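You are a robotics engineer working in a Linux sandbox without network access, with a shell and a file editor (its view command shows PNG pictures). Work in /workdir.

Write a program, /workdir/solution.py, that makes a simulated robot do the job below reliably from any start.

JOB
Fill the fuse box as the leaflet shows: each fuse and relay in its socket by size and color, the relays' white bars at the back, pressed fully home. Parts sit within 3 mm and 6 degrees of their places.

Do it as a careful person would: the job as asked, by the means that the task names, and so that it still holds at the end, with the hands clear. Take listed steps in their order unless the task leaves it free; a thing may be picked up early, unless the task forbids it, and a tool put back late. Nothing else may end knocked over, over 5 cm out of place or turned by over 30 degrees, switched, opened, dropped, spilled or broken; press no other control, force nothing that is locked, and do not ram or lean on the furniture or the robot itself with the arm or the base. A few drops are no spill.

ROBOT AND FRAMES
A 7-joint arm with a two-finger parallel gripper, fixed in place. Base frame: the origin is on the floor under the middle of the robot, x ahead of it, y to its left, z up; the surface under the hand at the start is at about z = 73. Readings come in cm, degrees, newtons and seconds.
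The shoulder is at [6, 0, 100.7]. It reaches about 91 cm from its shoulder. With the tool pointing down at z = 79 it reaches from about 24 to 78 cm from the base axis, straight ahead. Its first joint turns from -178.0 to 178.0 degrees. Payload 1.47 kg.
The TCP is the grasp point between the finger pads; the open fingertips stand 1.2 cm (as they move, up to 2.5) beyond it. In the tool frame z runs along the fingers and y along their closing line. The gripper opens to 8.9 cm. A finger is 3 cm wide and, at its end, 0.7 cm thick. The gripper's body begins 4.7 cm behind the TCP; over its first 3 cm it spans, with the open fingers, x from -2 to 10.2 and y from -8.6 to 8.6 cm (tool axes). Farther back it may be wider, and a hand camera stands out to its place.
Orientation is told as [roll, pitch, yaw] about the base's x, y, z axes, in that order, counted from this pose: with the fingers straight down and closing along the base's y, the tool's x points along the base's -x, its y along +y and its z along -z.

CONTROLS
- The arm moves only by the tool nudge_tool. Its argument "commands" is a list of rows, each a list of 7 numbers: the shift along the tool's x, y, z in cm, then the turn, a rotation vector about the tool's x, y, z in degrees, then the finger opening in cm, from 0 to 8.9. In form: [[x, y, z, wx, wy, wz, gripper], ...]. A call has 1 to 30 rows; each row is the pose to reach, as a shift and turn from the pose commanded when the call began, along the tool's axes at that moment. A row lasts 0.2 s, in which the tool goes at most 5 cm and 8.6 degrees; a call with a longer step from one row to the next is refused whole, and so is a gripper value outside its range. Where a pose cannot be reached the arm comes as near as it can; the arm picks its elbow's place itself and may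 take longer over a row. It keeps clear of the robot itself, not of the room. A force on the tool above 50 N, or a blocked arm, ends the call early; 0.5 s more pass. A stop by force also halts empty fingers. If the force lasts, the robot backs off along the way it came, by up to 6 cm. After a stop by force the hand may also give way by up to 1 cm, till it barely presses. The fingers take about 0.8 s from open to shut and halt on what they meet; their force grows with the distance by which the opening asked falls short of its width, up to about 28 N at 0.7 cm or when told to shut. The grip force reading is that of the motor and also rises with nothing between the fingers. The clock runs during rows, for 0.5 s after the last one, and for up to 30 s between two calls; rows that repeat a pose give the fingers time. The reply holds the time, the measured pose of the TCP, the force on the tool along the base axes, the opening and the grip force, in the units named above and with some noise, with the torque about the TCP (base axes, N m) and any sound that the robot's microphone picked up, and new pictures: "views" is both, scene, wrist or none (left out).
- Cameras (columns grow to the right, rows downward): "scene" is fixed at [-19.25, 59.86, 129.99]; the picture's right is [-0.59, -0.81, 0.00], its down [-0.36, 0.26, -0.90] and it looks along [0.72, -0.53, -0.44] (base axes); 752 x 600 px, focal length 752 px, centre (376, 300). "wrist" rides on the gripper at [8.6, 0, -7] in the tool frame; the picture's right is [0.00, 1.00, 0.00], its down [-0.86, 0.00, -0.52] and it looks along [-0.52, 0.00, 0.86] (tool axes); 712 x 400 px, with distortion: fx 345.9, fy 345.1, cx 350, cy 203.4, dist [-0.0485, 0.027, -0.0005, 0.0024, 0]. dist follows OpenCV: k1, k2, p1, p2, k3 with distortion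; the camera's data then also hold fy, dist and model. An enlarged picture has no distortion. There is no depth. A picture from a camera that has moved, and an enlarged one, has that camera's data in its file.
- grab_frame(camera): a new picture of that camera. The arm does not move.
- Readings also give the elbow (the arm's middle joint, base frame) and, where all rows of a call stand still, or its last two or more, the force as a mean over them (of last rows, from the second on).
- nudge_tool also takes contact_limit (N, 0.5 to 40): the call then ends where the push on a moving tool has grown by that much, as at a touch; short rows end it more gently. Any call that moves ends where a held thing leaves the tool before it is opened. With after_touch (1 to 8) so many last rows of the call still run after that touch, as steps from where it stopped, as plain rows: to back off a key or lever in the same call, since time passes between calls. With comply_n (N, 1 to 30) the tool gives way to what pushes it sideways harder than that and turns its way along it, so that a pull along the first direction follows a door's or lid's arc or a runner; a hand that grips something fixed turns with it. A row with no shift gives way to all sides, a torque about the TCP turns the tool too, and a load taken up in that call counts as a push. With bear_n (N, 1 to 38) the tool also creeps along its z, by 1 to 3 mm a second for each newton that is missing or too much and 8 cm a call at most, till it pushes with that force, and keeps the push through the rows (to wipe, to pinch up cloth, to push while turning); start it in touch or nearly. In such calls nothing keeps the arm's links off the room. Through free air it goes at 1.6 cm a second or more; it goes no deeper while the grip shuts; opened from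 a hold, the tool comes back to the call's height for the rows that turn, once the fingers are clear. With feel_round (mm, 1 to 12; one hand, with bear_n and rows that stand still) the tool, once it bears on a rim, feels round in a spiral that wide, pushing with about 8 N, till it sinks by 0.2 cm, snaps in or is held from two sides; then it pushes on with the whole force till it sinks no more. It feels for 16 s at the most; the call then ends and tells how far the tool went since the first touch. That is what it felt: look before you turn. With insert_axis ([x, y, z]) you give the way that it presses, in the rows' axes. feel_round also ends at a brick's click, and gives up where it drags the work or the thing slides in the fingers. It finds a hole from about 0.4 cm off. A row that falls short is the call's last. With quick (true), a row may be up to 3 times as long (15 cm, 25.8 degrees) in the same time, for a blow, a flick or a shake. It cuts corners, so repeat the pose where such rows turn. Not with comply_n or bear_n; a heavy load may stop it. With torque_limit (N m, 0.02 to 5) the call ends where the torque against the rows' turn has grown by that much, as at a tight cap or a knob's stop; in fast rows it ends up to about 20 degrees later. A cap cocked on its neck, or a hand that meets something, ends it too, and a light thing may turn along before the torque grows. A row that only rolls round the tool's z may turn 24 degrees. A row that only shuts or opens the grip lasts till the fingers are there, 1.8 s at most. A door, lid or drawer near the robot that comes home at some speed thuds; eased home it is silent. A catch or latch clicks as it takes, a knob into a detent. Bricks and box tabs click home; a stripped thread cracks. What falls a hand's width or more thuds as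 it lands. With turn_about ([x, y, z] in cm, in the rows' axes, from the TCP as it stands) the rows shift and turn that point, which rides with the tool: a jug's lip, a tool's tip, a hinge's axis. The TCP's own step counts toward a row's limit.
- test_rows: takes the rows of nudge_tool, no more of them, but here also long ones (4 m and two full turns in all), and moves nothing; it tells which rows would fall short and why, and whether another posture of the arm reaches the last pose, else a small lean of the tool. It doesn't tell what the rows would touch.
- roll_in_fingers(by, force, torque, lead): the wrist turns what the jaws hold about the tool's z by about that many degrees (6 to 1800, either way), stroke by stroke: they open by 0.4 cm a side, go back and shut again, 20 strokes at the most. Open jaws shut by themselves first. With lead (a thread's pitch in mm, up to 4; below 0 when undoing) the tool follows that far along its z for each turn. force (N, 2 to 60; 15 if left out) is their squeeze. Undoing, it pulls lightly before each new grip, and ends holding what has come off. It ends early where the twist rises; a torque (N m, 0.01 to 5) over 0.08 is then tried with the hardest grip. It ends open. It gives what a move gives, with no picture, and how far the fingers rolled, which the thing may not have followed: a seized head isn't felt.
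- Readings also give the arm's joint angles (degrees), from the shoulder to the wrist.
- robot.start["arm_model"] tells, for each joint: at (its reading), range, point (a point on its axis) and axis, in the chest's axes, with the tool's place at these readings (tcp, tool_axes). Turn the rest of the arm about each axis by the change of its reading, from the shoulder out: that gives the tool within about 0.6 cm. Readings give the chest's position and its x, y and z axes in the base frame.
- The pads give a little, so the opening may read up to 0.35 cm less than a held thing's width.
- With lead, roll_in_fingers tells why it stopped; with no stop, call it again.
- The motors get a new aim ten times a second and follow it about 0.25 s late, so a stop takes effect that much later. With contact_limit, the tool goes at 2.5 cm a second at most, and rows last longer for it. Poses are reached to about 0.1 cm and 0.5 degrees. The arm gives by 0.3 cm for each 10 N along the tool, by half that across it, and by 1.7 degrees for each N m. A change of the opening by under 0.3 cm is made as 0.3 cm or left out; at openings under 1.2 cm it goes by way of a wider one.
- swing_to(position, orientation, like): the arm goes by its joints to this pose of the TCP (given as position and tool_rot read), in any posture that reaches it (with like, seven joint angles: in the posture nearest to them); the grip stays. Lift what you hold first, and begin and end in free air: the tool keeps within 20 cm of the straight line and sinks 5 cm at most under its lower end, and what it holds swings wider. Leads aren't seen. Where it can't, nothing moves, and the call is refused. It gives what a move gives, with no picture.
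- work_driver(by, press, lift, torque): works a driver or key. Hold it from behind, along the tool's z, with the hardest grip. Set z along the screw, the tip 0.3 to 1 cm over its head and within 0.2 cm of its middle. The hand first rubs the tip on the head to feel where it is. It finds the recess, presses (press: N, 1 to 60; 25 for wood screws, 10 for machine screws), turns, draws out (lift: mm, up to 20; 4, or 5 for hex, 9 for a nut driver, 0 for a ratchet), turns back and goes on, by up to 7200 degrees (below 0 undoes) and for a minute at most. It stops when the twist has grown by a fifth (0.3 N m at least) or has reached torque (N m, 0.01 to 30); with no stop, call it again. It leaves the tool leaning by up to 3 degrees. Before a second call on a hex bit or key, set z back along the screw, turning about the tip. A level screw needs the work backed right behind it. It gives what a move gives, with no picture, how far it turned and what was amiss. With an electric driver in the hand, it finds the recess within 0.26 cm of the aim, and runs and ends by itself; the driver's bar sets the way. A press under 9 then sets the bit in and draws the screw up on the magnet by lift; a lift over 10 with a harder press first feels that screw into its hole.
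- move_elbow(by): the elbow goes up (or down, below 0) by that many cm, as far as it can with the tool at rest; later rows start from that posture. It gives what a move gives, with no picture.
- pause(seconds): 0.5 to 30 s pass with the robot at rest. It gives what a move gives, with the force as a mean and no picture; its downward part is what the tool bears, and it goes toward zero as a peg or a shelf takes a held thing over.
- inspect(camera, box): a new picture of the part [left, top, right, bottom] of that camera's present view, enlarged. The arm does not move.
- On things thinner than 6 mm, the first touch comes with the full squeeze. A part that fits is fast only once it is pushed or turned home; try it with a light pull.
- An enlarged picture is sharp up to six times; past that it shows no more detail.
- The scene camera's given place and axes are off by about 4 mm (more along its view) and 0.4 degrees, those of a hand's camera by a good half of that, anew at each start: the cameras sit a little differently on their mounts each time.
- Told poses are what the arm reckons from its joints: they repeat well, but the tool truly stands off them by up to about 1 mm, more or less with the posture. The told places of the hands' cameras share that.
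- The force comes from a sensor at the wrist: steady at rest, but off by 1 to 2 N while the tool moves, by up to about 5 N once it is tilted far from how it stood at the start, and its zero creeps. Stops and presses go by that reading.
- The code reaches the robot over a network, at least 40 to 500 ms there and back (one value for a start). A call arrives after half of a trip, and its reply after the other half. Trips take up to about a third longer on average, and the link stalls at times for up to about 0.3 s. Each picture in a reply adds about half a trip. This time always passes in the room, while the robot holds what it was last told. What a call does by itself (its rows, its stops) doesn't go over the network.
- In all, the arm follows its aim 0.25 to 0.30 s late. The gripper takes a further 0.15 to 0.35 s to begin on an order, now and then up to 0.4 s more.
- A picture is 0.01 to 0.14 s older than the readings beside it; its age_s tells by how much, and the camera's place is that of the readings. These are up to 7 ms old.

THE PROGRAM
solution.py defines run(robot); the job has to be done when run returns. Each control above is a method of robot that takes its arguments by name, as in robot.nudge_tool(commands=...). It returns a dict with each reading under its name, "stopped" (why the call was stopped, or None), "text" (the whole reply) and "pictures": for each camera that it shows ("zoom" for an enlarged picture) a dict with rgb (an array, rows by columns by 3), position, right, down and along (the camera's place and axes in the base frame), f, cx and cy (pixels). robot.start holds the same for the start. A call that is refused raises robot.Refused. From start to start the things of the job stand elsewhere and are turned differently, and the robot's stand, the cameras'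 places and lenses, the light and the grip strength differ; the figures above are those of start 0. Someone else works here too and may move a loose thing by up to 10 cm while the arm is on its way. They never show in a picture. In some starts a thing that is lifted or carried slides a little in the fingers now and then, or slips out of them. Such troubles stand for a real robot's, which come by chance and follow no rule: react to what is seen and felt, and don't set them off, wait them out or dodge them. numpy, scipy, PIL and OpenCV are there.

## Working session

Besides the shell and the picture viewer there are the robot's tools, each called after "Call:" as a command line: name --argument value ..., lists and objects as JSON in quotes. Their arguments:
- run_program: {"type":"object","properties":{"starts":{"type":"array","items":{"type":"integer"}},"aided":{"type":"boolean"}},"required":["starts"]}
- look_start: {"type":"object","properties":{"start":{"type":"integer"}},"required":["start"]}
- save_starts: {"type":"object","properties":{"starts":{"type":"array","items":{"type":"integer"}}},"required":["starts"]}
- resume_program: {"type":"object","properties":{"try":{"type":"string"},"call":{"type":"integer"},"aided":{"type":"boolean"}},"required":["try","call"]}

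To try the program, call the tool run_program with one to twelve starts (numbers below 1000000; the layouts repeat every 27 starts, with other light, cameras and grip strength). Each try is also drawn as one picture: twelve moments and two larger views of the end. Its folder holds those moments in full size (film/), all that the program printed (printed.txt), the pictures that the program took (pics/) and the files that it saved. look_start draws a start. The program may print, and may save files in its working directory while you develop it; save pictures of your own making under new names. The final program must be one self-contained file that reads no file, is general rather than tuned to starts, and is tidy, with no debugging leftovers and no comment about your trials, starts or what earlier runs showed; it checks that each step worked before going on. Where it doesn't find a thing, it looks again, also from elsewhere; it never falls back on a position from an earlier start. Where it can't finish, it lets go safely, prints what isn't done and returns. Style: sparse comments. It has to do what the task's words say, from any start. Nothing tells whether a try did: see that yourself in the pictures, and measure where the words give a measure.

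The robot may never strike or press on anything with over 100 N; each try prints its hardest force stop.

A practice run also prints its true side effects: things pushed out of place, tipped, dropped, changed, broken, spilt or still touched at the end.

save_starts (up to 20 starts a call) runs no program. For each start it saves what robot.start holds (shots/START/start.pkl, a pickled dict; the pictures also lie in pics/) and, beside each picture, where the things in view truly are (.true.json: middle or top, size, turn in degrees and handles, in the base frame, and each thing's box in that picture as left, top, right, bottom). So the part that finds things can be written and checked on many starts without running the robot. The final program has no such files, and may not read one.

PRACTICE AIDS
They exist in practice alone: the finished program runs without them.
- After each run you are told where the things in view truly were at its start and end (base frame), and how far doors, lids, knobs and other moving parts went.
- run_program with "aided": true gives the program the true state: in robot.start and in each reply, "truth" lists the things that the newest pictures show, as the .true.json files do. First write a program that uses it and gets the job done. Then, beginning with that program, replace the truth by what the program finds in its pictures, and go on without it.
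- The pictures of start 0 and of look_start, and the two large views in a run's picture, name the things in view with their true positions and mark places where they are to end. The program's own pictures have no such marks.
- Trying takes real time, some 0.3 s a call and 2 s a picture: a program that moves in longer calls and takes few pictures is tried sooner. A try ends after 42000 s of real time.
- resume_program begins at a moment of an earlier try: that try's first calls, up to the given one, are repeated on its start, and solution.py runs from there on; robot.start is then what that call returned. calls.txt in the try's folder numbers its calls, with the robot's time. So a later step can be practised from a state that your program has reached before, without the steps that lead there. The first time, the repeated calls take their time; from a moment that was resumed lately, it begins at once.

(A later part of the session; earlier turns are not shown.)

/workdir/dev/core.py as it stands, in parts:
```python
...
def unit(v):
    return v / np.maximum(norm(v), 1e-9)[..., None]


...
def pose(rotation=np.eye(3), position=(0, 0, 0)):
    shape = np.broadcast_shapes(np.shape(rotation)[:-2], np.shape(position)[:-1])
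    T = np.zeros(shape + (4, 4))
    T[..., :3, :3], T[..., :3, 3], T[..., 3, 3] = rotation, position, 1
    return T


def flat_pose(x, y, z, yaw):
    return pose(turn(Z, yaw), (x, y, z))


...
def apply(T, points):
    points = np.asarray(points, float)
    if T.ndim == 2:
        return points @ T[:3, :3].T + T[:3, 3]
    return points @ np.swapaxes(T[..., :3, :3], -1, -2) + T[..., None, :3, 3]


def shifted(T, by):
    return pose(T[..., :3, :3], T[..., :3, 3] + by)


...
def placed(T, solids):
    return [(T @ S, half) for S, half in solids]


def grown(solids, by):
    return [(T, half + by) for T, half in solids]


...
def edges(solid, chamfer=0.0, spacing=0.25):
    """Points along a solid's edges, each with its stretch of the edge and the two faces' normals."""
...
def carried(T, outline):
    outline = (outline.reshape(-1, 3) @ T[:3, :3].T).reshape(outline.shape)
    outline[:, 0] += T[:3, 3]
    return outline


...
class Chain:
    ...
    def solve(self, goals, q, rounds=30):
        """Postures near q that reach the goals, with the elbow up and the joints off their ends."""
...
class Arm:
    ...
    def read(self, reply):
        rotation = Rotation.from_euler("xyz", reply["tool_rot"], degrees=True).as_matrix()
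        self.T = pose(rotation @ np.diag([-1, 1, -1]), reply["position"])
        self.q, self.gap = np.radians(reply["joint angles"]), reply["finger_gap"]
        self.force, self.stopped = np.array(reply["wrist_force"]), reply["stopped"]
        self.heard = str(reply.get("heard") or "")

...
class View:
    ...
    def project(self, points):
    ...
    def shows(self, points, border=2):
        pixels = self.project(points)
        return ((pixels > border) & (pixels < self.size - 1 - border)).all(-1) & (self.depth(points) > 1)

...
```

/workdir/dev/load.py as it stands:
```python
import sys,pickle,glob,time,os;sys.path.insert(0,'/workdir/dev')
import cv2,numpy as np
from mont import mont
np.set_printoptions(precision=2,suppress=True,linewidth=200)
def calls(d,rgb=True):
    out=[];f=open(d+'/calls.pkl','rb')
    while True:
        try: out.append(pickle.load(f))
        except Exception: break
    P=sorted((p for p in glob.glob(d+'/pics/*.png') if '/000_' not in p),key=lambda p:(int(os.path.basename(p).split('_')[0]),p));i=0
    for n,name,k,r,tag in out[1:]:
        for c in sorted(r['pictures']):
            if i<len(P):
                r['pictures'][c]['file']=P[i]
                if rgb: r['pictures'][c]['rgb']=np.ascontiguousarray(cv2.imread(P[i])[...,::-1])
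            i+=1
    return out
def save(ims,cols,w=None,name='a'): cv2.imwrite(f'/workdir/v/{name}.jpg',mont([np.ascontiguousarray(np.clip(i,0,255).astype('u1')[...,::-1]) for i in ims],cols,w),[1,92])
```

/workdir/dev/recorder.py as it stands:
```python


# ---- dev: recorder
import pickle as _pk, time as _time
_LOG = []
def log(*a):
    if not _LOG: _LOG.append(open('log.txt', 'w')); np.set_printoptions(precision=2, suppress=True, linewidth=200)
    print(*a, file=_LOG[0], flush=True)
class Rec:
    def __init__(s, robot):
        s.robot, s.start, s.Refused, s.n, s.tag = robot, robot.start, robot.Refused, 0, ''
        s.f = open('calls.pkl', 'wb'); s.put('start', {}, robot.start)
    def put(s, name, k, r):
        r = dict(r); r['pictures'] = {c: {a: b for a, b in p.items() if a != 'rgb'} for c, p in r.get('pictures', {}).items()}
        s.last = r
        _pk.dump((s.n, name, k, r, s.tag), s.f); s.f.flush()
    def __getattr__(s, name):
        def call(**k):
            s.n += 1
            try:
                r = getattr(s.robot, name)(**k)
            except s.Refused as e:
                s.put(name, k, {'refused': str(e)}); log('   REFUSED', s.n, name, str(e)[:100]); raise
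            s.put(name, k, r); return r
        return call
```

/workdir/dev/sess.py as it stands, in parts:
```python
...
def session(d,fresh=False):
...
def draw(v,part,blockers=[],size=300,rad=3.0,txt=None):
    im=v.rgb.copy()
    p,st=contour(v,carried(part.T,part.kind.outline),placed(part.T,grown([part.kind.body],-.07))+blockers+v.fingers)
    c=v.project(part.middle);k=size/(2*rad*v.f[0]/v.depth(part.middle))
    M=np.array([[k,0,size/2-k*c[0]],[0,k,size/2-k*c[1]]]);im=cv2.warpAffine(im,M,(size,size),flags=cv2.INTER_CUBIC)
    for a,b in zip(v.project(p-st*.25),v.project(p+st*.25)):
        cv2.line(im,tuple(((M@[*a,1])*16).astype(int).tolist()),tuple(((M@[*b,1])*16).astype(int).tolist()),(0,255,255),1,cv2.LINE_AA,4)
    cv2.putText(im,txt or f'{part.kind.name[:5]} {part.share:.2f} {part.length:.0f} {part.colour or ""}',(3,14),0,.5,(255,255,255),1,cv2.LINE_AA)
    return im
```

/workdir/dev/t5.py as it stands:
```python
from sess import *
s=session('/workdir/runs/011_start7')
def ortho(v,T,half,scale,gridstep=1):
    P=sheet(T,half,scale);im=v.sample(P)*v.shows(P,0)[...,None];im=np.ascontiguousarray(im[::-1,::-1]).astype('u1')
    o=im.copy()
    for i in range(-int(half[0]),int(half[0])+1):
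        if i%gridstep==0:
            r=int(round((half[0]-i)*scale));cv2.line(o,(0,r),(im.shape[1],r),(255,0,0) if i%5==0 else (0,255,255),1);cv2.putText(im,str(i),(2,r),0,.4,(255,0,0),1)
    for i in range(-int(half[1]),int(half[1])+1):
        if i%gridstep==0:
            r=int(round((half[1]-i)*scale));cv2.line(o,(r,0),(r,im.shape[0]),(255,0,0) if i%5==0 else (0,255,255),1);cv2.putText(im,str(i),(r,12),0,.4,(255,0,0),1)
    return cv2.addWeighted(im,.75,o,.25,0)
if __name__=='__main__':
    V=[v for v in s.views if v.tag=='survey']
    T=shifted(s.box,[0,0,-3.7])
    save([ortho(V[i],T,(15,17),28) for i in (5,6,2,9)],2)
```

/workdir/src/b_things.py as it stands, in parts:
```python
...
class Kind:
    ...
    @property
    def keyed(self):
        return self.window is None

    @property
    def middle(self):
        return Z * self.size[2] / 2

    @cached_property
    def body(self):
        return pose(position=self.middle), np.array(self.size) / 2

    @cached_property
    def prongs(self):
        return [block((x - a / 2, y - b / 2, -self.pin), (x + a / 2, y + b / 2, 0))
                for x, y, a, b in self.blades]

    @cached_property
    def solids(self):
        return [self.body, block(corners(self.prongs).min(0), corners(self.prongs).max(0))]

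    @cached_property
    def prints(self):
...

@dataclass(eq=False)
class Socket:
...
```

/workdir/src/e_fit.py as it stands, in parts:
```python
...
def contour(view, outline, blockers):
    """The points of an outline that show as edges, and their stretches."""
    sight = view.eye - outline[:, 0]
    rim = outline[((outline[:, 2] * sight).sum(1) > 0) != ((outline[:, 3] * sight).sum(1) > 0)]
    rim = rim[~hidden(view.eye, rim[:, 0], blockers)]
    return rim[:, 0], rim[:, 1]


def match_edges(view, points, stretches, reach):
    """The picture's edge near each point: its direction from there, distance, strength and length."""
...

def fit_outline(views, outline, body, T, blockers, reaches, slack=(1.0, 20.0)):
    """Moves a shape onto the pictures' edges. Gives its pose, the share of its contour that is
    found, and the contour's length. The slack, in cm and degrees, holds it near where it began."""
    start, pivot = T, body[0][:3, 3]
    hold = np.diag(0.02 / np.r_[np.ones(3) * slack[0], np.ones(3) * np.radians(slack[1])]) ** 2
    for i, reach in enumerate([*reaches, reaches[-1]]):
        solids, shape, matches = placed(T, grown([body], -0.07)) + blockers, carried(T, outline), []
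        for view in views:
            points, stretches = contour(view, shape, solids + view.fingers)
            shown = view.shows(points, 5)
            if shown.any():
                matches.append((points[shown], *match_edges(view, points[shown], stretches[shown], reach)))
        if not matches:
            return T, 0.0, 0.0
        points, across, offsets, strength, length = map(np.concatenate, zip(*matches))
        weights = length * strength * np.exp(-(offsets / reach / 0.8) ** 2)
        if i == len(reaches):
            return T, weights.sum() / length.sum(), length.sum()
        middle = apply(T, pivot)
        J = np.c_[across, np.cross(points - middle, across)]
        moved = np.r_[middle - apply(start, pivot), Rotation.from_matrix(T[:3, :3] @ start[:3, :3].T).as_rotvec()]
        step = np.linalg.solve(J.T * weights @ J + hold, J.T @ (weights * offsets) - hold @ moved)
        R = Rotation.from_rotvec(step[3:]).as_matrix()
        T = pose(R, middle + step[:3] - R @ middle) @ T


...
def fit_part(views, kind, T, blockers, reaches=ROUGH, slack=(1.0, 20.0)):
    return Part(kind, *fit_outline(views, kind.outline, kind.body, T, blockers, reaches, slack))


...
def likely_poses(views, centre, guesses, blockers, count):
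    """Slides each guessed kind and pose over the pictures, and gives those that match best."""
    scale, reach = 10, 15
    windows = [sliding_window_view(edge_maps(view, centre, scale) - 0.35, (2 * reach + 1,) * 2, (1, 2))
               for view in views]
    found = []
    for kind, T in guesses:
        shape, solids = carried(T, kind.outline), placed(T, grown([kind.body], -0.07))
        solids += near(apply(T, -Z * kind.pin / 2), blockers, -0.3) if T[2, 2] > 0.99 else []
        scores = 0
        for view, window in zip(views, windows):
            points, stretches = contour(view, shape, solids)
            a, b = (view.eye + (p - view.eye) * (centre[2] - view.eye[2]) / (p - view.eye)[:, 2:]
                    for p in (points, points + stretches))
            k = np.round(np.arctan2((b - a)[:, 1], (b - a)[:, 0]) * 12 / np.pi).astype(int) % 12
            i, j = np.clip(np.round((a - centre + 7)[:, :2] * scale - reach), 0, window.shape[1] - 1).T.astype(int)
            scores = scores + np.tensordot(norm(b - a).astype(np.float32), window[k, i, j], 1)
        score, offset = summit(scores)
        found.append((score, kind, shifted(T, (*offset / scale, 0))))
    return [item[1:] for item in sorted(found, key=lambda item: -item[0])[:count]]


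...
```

View /workdir/v/a.jpg

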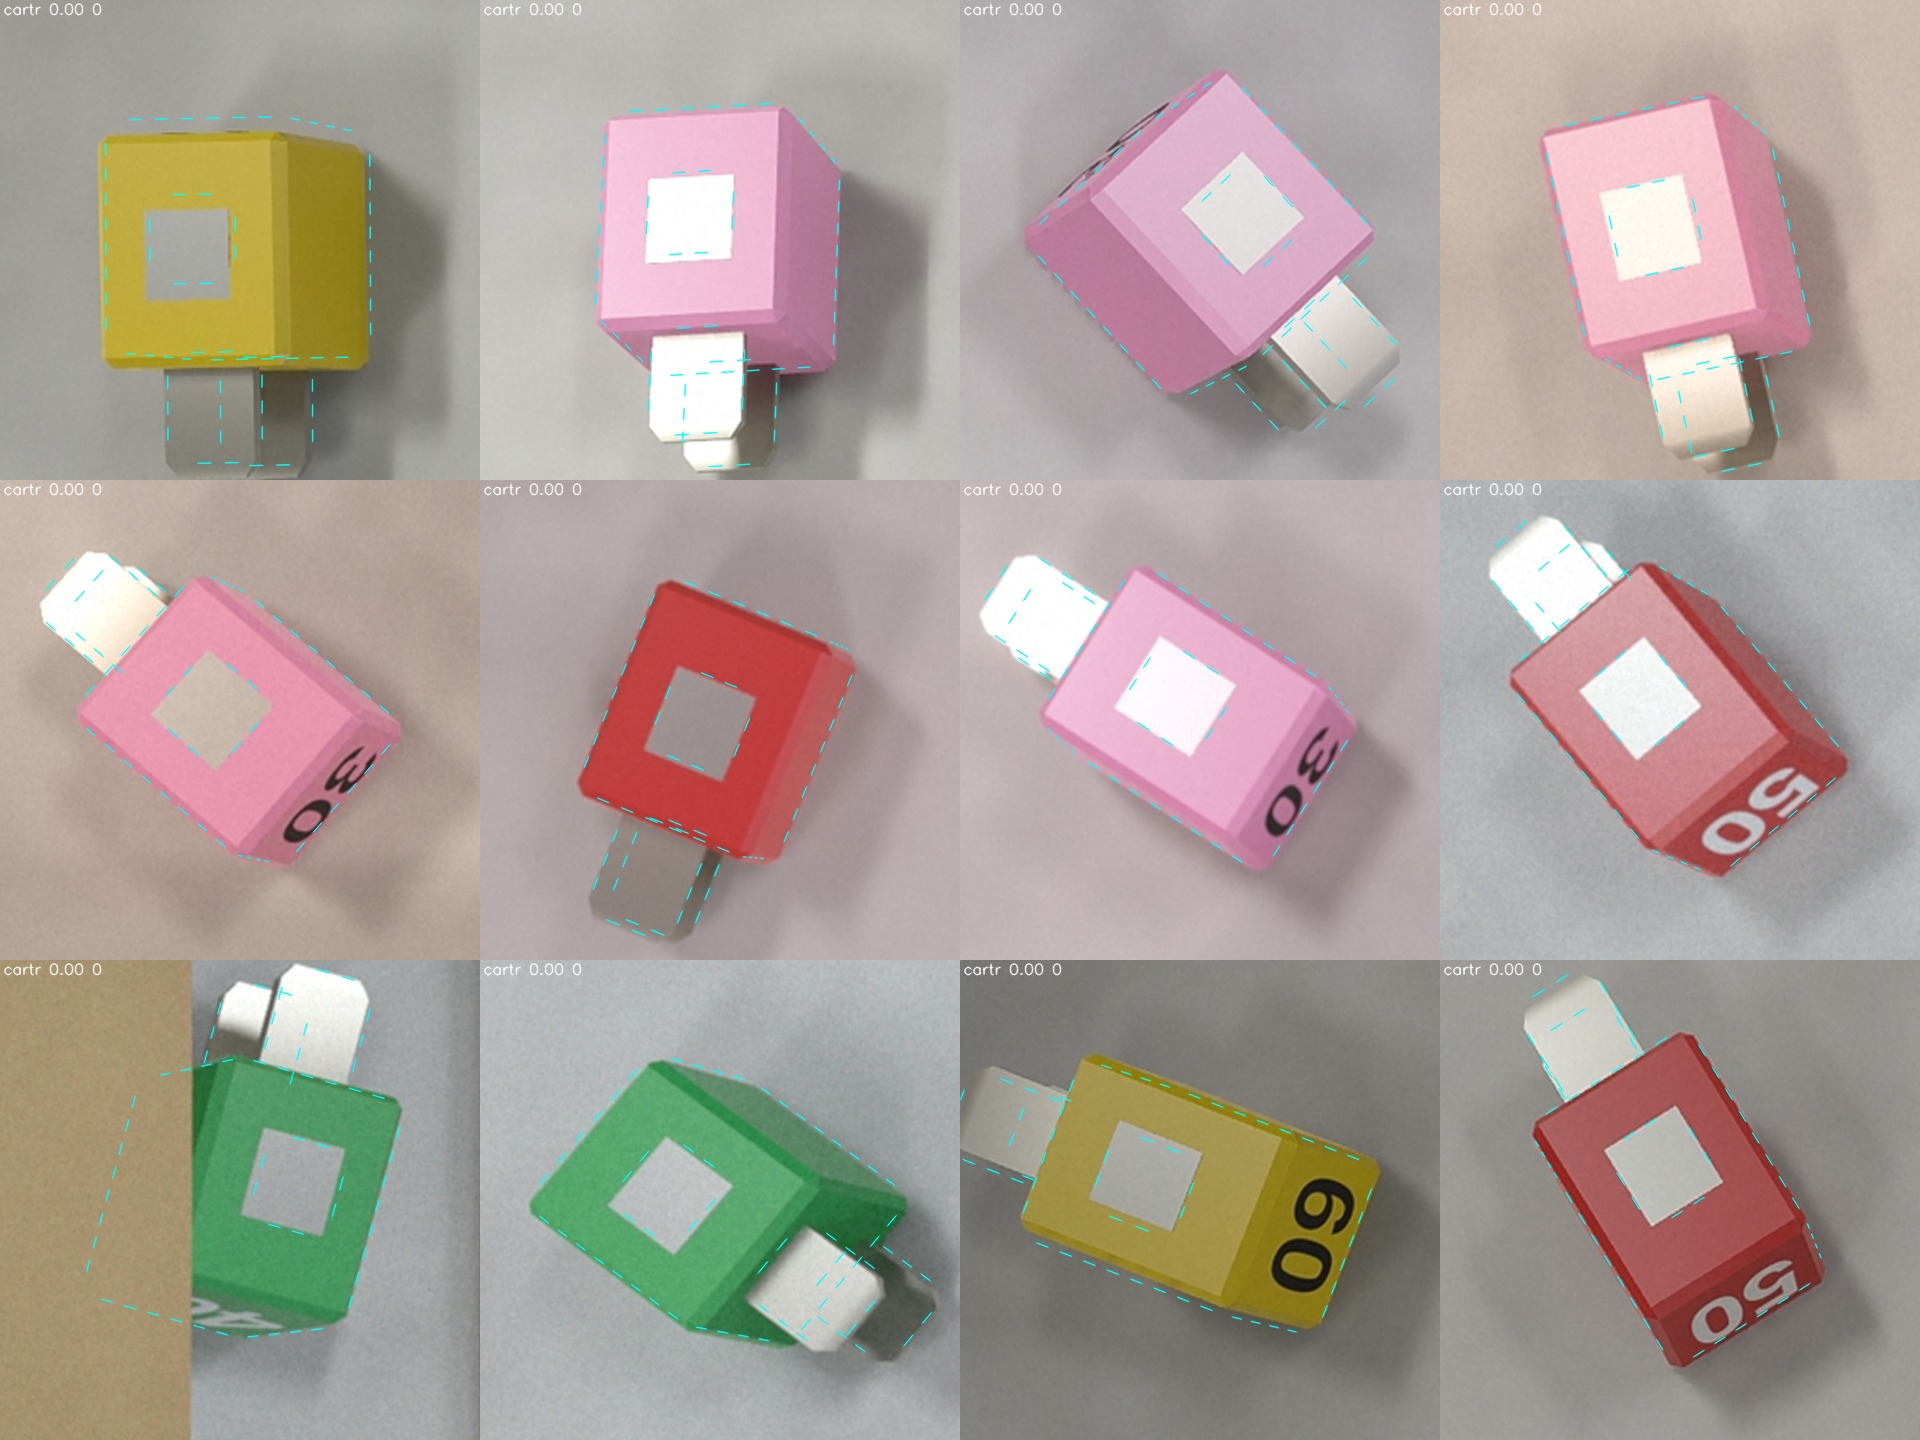

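```bash
cd /workdir && python - <<'E'
s=open('src/e_fit.py').read()
a=s.index("def fit_outline");b=s.index("@dataclass(eq=False)")
s=s[:a]+'''def fit_outline(views, outline, cores, T, blockers, reaches, slack=(1.0, 20.0)):
    """Moves a shape onto the pictures' edges. Gives its pose, the share of its contour that is
    found, and the contour's length. The slack, in cm and degrees, holds it near where it began.
    Each view may be shifted a little, since the arm's error varies with its posture."""
    start, pivot, shifts = T, cores[0][0][:3, 3], np.zeros((len(views), 3))
    spread = np.r_[np.ones(3) * slack[0], np.ones(3) * np.radians(slack[1]), np.full(shifts.size, 0.04)]
    hold = np.diag(0.02 / spread) ** 2
    for count, reach in enumerate([*reaches, reaches[-1]]):
        middle, rows = apply(T, pivot), []
        for view, shift, own in zip(views, shifts, np.eye(len(views))):
            seen = shifted(T, shift)
            points, stretches = contour(view, carried(seen, outline), placed(seen, cores) + blockers + view.fingers)
            points, stretches = points[view.shows(points, 5)], stretches[view.shows(points, 5)]
            if len(points):
                across, *match = match_edges(view, points, stretches, reach)
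                rows.append((np.c_[across, np.cross(points - middle, across), np.kron(own, across)], *match))
        if not rows:
            return T, 0.0, 0.0
        J, offsets, strength, length = map(np.concatenate, zip(*rows))
        weights = length * strength * np.exp(-(offsets / reach / 0.8) ** 2)
        if count == len(reaches):
            return shifted(T, shifts.mean(0)), weights.sum() / length.sum(), length.sum()
        turned = Rotation.from_matrix(T[:3, :3] @ start[:3, :3].T).as_rotvec()
        moved = np.r_[middle - apply(start, pivot), turned, shifts.ravel()]
        step = np.linalg.solve(J.T * weights @ J + hold, J.T @ (weights * offsets) - hold @ moved)
        R = Rotation.from_rotvec(step[3:6]).as_matrix()
        T, shifts = pose(R, middle + step[:3] - R @ middle) @ T, shifts + step[6:].reshape(-1, 3)


'''+s[b:]
s=s.replace("kind.outline, kind.body, T","kind.outline, kind.cores, T").replace("placed(T, grown([kind.body], -0.07))","placed(T, kind.cores[:1])")
open('src/e_fit.py','w').write(s)
s=open('src/b_things.py').read()
s=s.replace('''    @cached_property
    def prints''','''    @cached_property
    def cores(self):
        """Solids that hide what lies behind the part, but not its own edges."""
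        return grown([self.body], -0.07) + grown(self.prongs, -0.02)

    @cached_property
    def prints''')
open('src/b_things.py','w').write(s)
s=open('dev/sess.py').read()
s=s.replace("placed(part.T,grown([part.kind.body],-.07))","placed(part.T,part.kind.cores)")
s+=open('dev/t5.py').read().split("011_start7')\n")[1].split("if __name__")[0]
open('dev/sess.py','w').write(s)
E
dev/build.sh dev/recorder.py dev/collect.py; cd dev; cat > t9.py <<'E'
from sess import *
s=session('/workdir/runs/011_start2')
V=[v for v in s.views if v.tag=='survey']
ims=[ortho(V[i],flat_pose(s.box[0,3]+x,y,74.8,0),(13,15),22) for i,x,y in ((4,-1,28.5),(5,-1,28.5),(6,-8,-29))]
st=pickle.load(open('/workdir/shots/2/start.pkl','rb'))
ims.append(cv2.resize(st['pictures']['scene']['rgb'][100:430,30:410],None,fx=1.74,fy=1.74))
L=[v for v in s.views if v.tag=='leaf' and v.cam=='zoom']
save(ims+[v.rgb for v in L],3,712)
E
python t9.py
```

```text
(no output)
```

View /workdir/v/a.jpg

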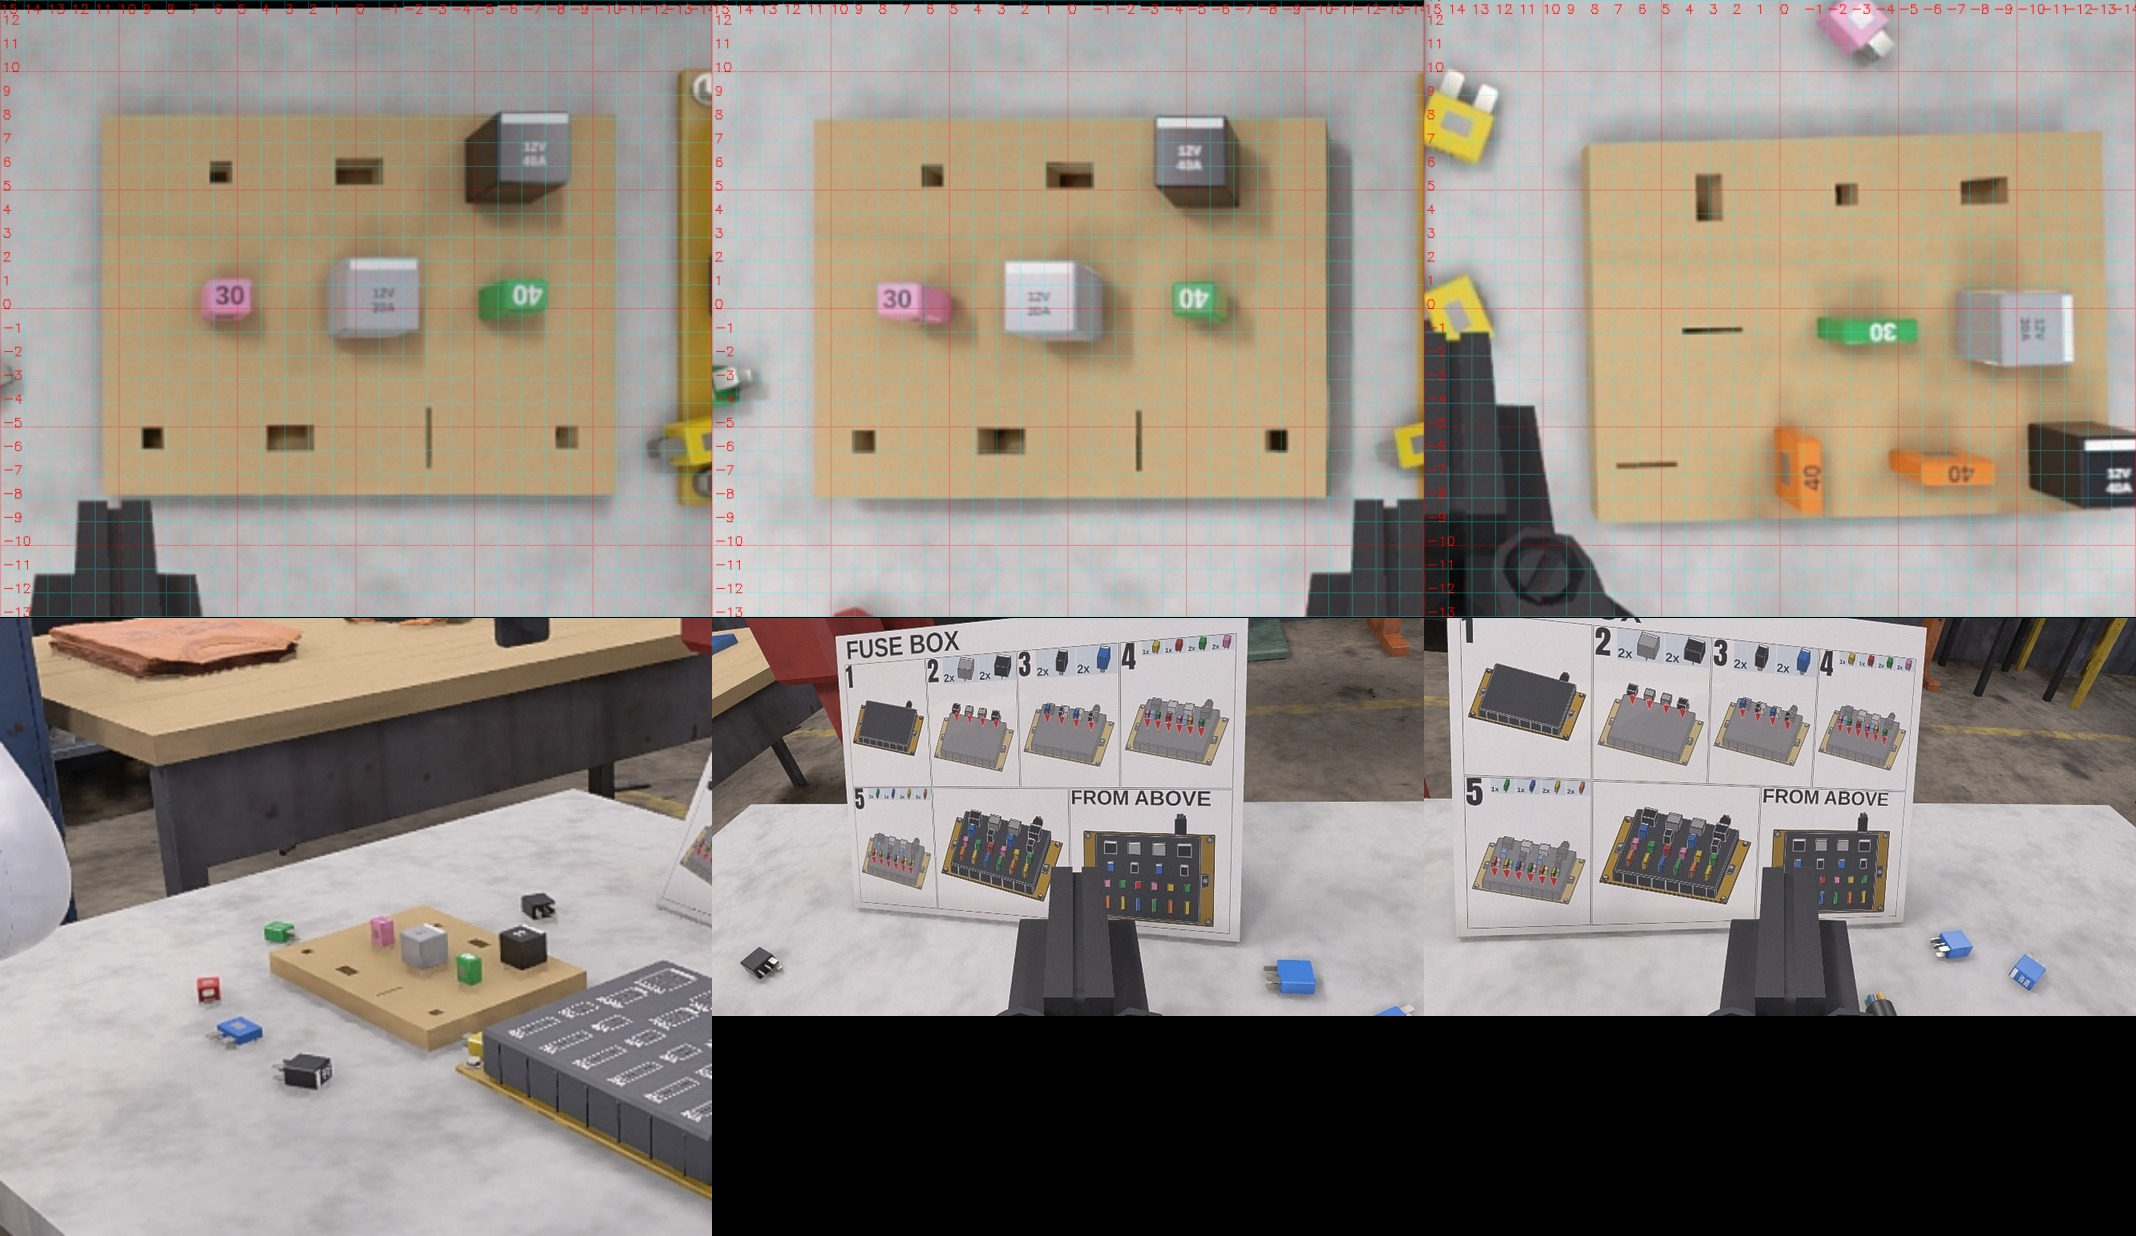

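```bash
cd /workdir/dev; cat > t10.py <<'E'
from sess import *
s=session('/workdir/runs/011_start2')
A,B=[v for v in s.views if v.tag=='leaf' and v.cam=='zoom']
def tri(a,b):
    a=np.array(a)-(712,618);b=np.array(b)-(1424,618)
    r=least_squares(lambda p:np.r_[A.project(p)-a,B.project(p)-b],[85,0,80]);return r.x
P=np.array([tri(*x) for x in [((853,906),(1457,936)),((1238,941),(1904,921)),((1069,788),(1761,786)),((933,786),(1591,779)),((1018,649),(1711,638)),((1120,642),(1817,648))]])
print(P)
y=unit((P[0]-P[1])*(1,1,0));n=np.linalg.svd(P-P.mean(0))[2][2];n*=-np.sign(n[0]);x=unit(np.cross(y,n));n=np.cross(x,y)
T=pose(np.c_[x,y,n],(P[0]+P[1])/2);print(T,np.degrees(np.arcsin(x[2])))
T2=T@pose(position=(14,0,0))
ims=[ortho(v,T2,(17,23),20,2) for v in (A,B)]
V=[v for v in s.views if v.tag=='survey']
ims+=[cv2.resize(V[8].rgb[:150,:200],(920,690)),cv2.resize(cv2.imread('/workdir/shots/0/pics/000_scene.png')[110:410,20:420,::-1],(920,690))]
save(ims,2)
E
python t10.py
```

```text
[[ 83.19  27.25  74.09]
 [ 82.02 -14.17  74.11]
 [ 89.67   1.36  85.54]
 [ 90.54  16.54  85.37]
 [ 96.83   6.26  96.75]
 [ 96.55  -3.72  96.75]]
[[ 0.53  0.03 -0.85 82.61]
 [-0.02  1.    0.02  6.54]
 [ 0.85 -0.    0.53 74.1 ]
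 [ 0.    0.    0.    1.  ]] 57.80404288055833
```

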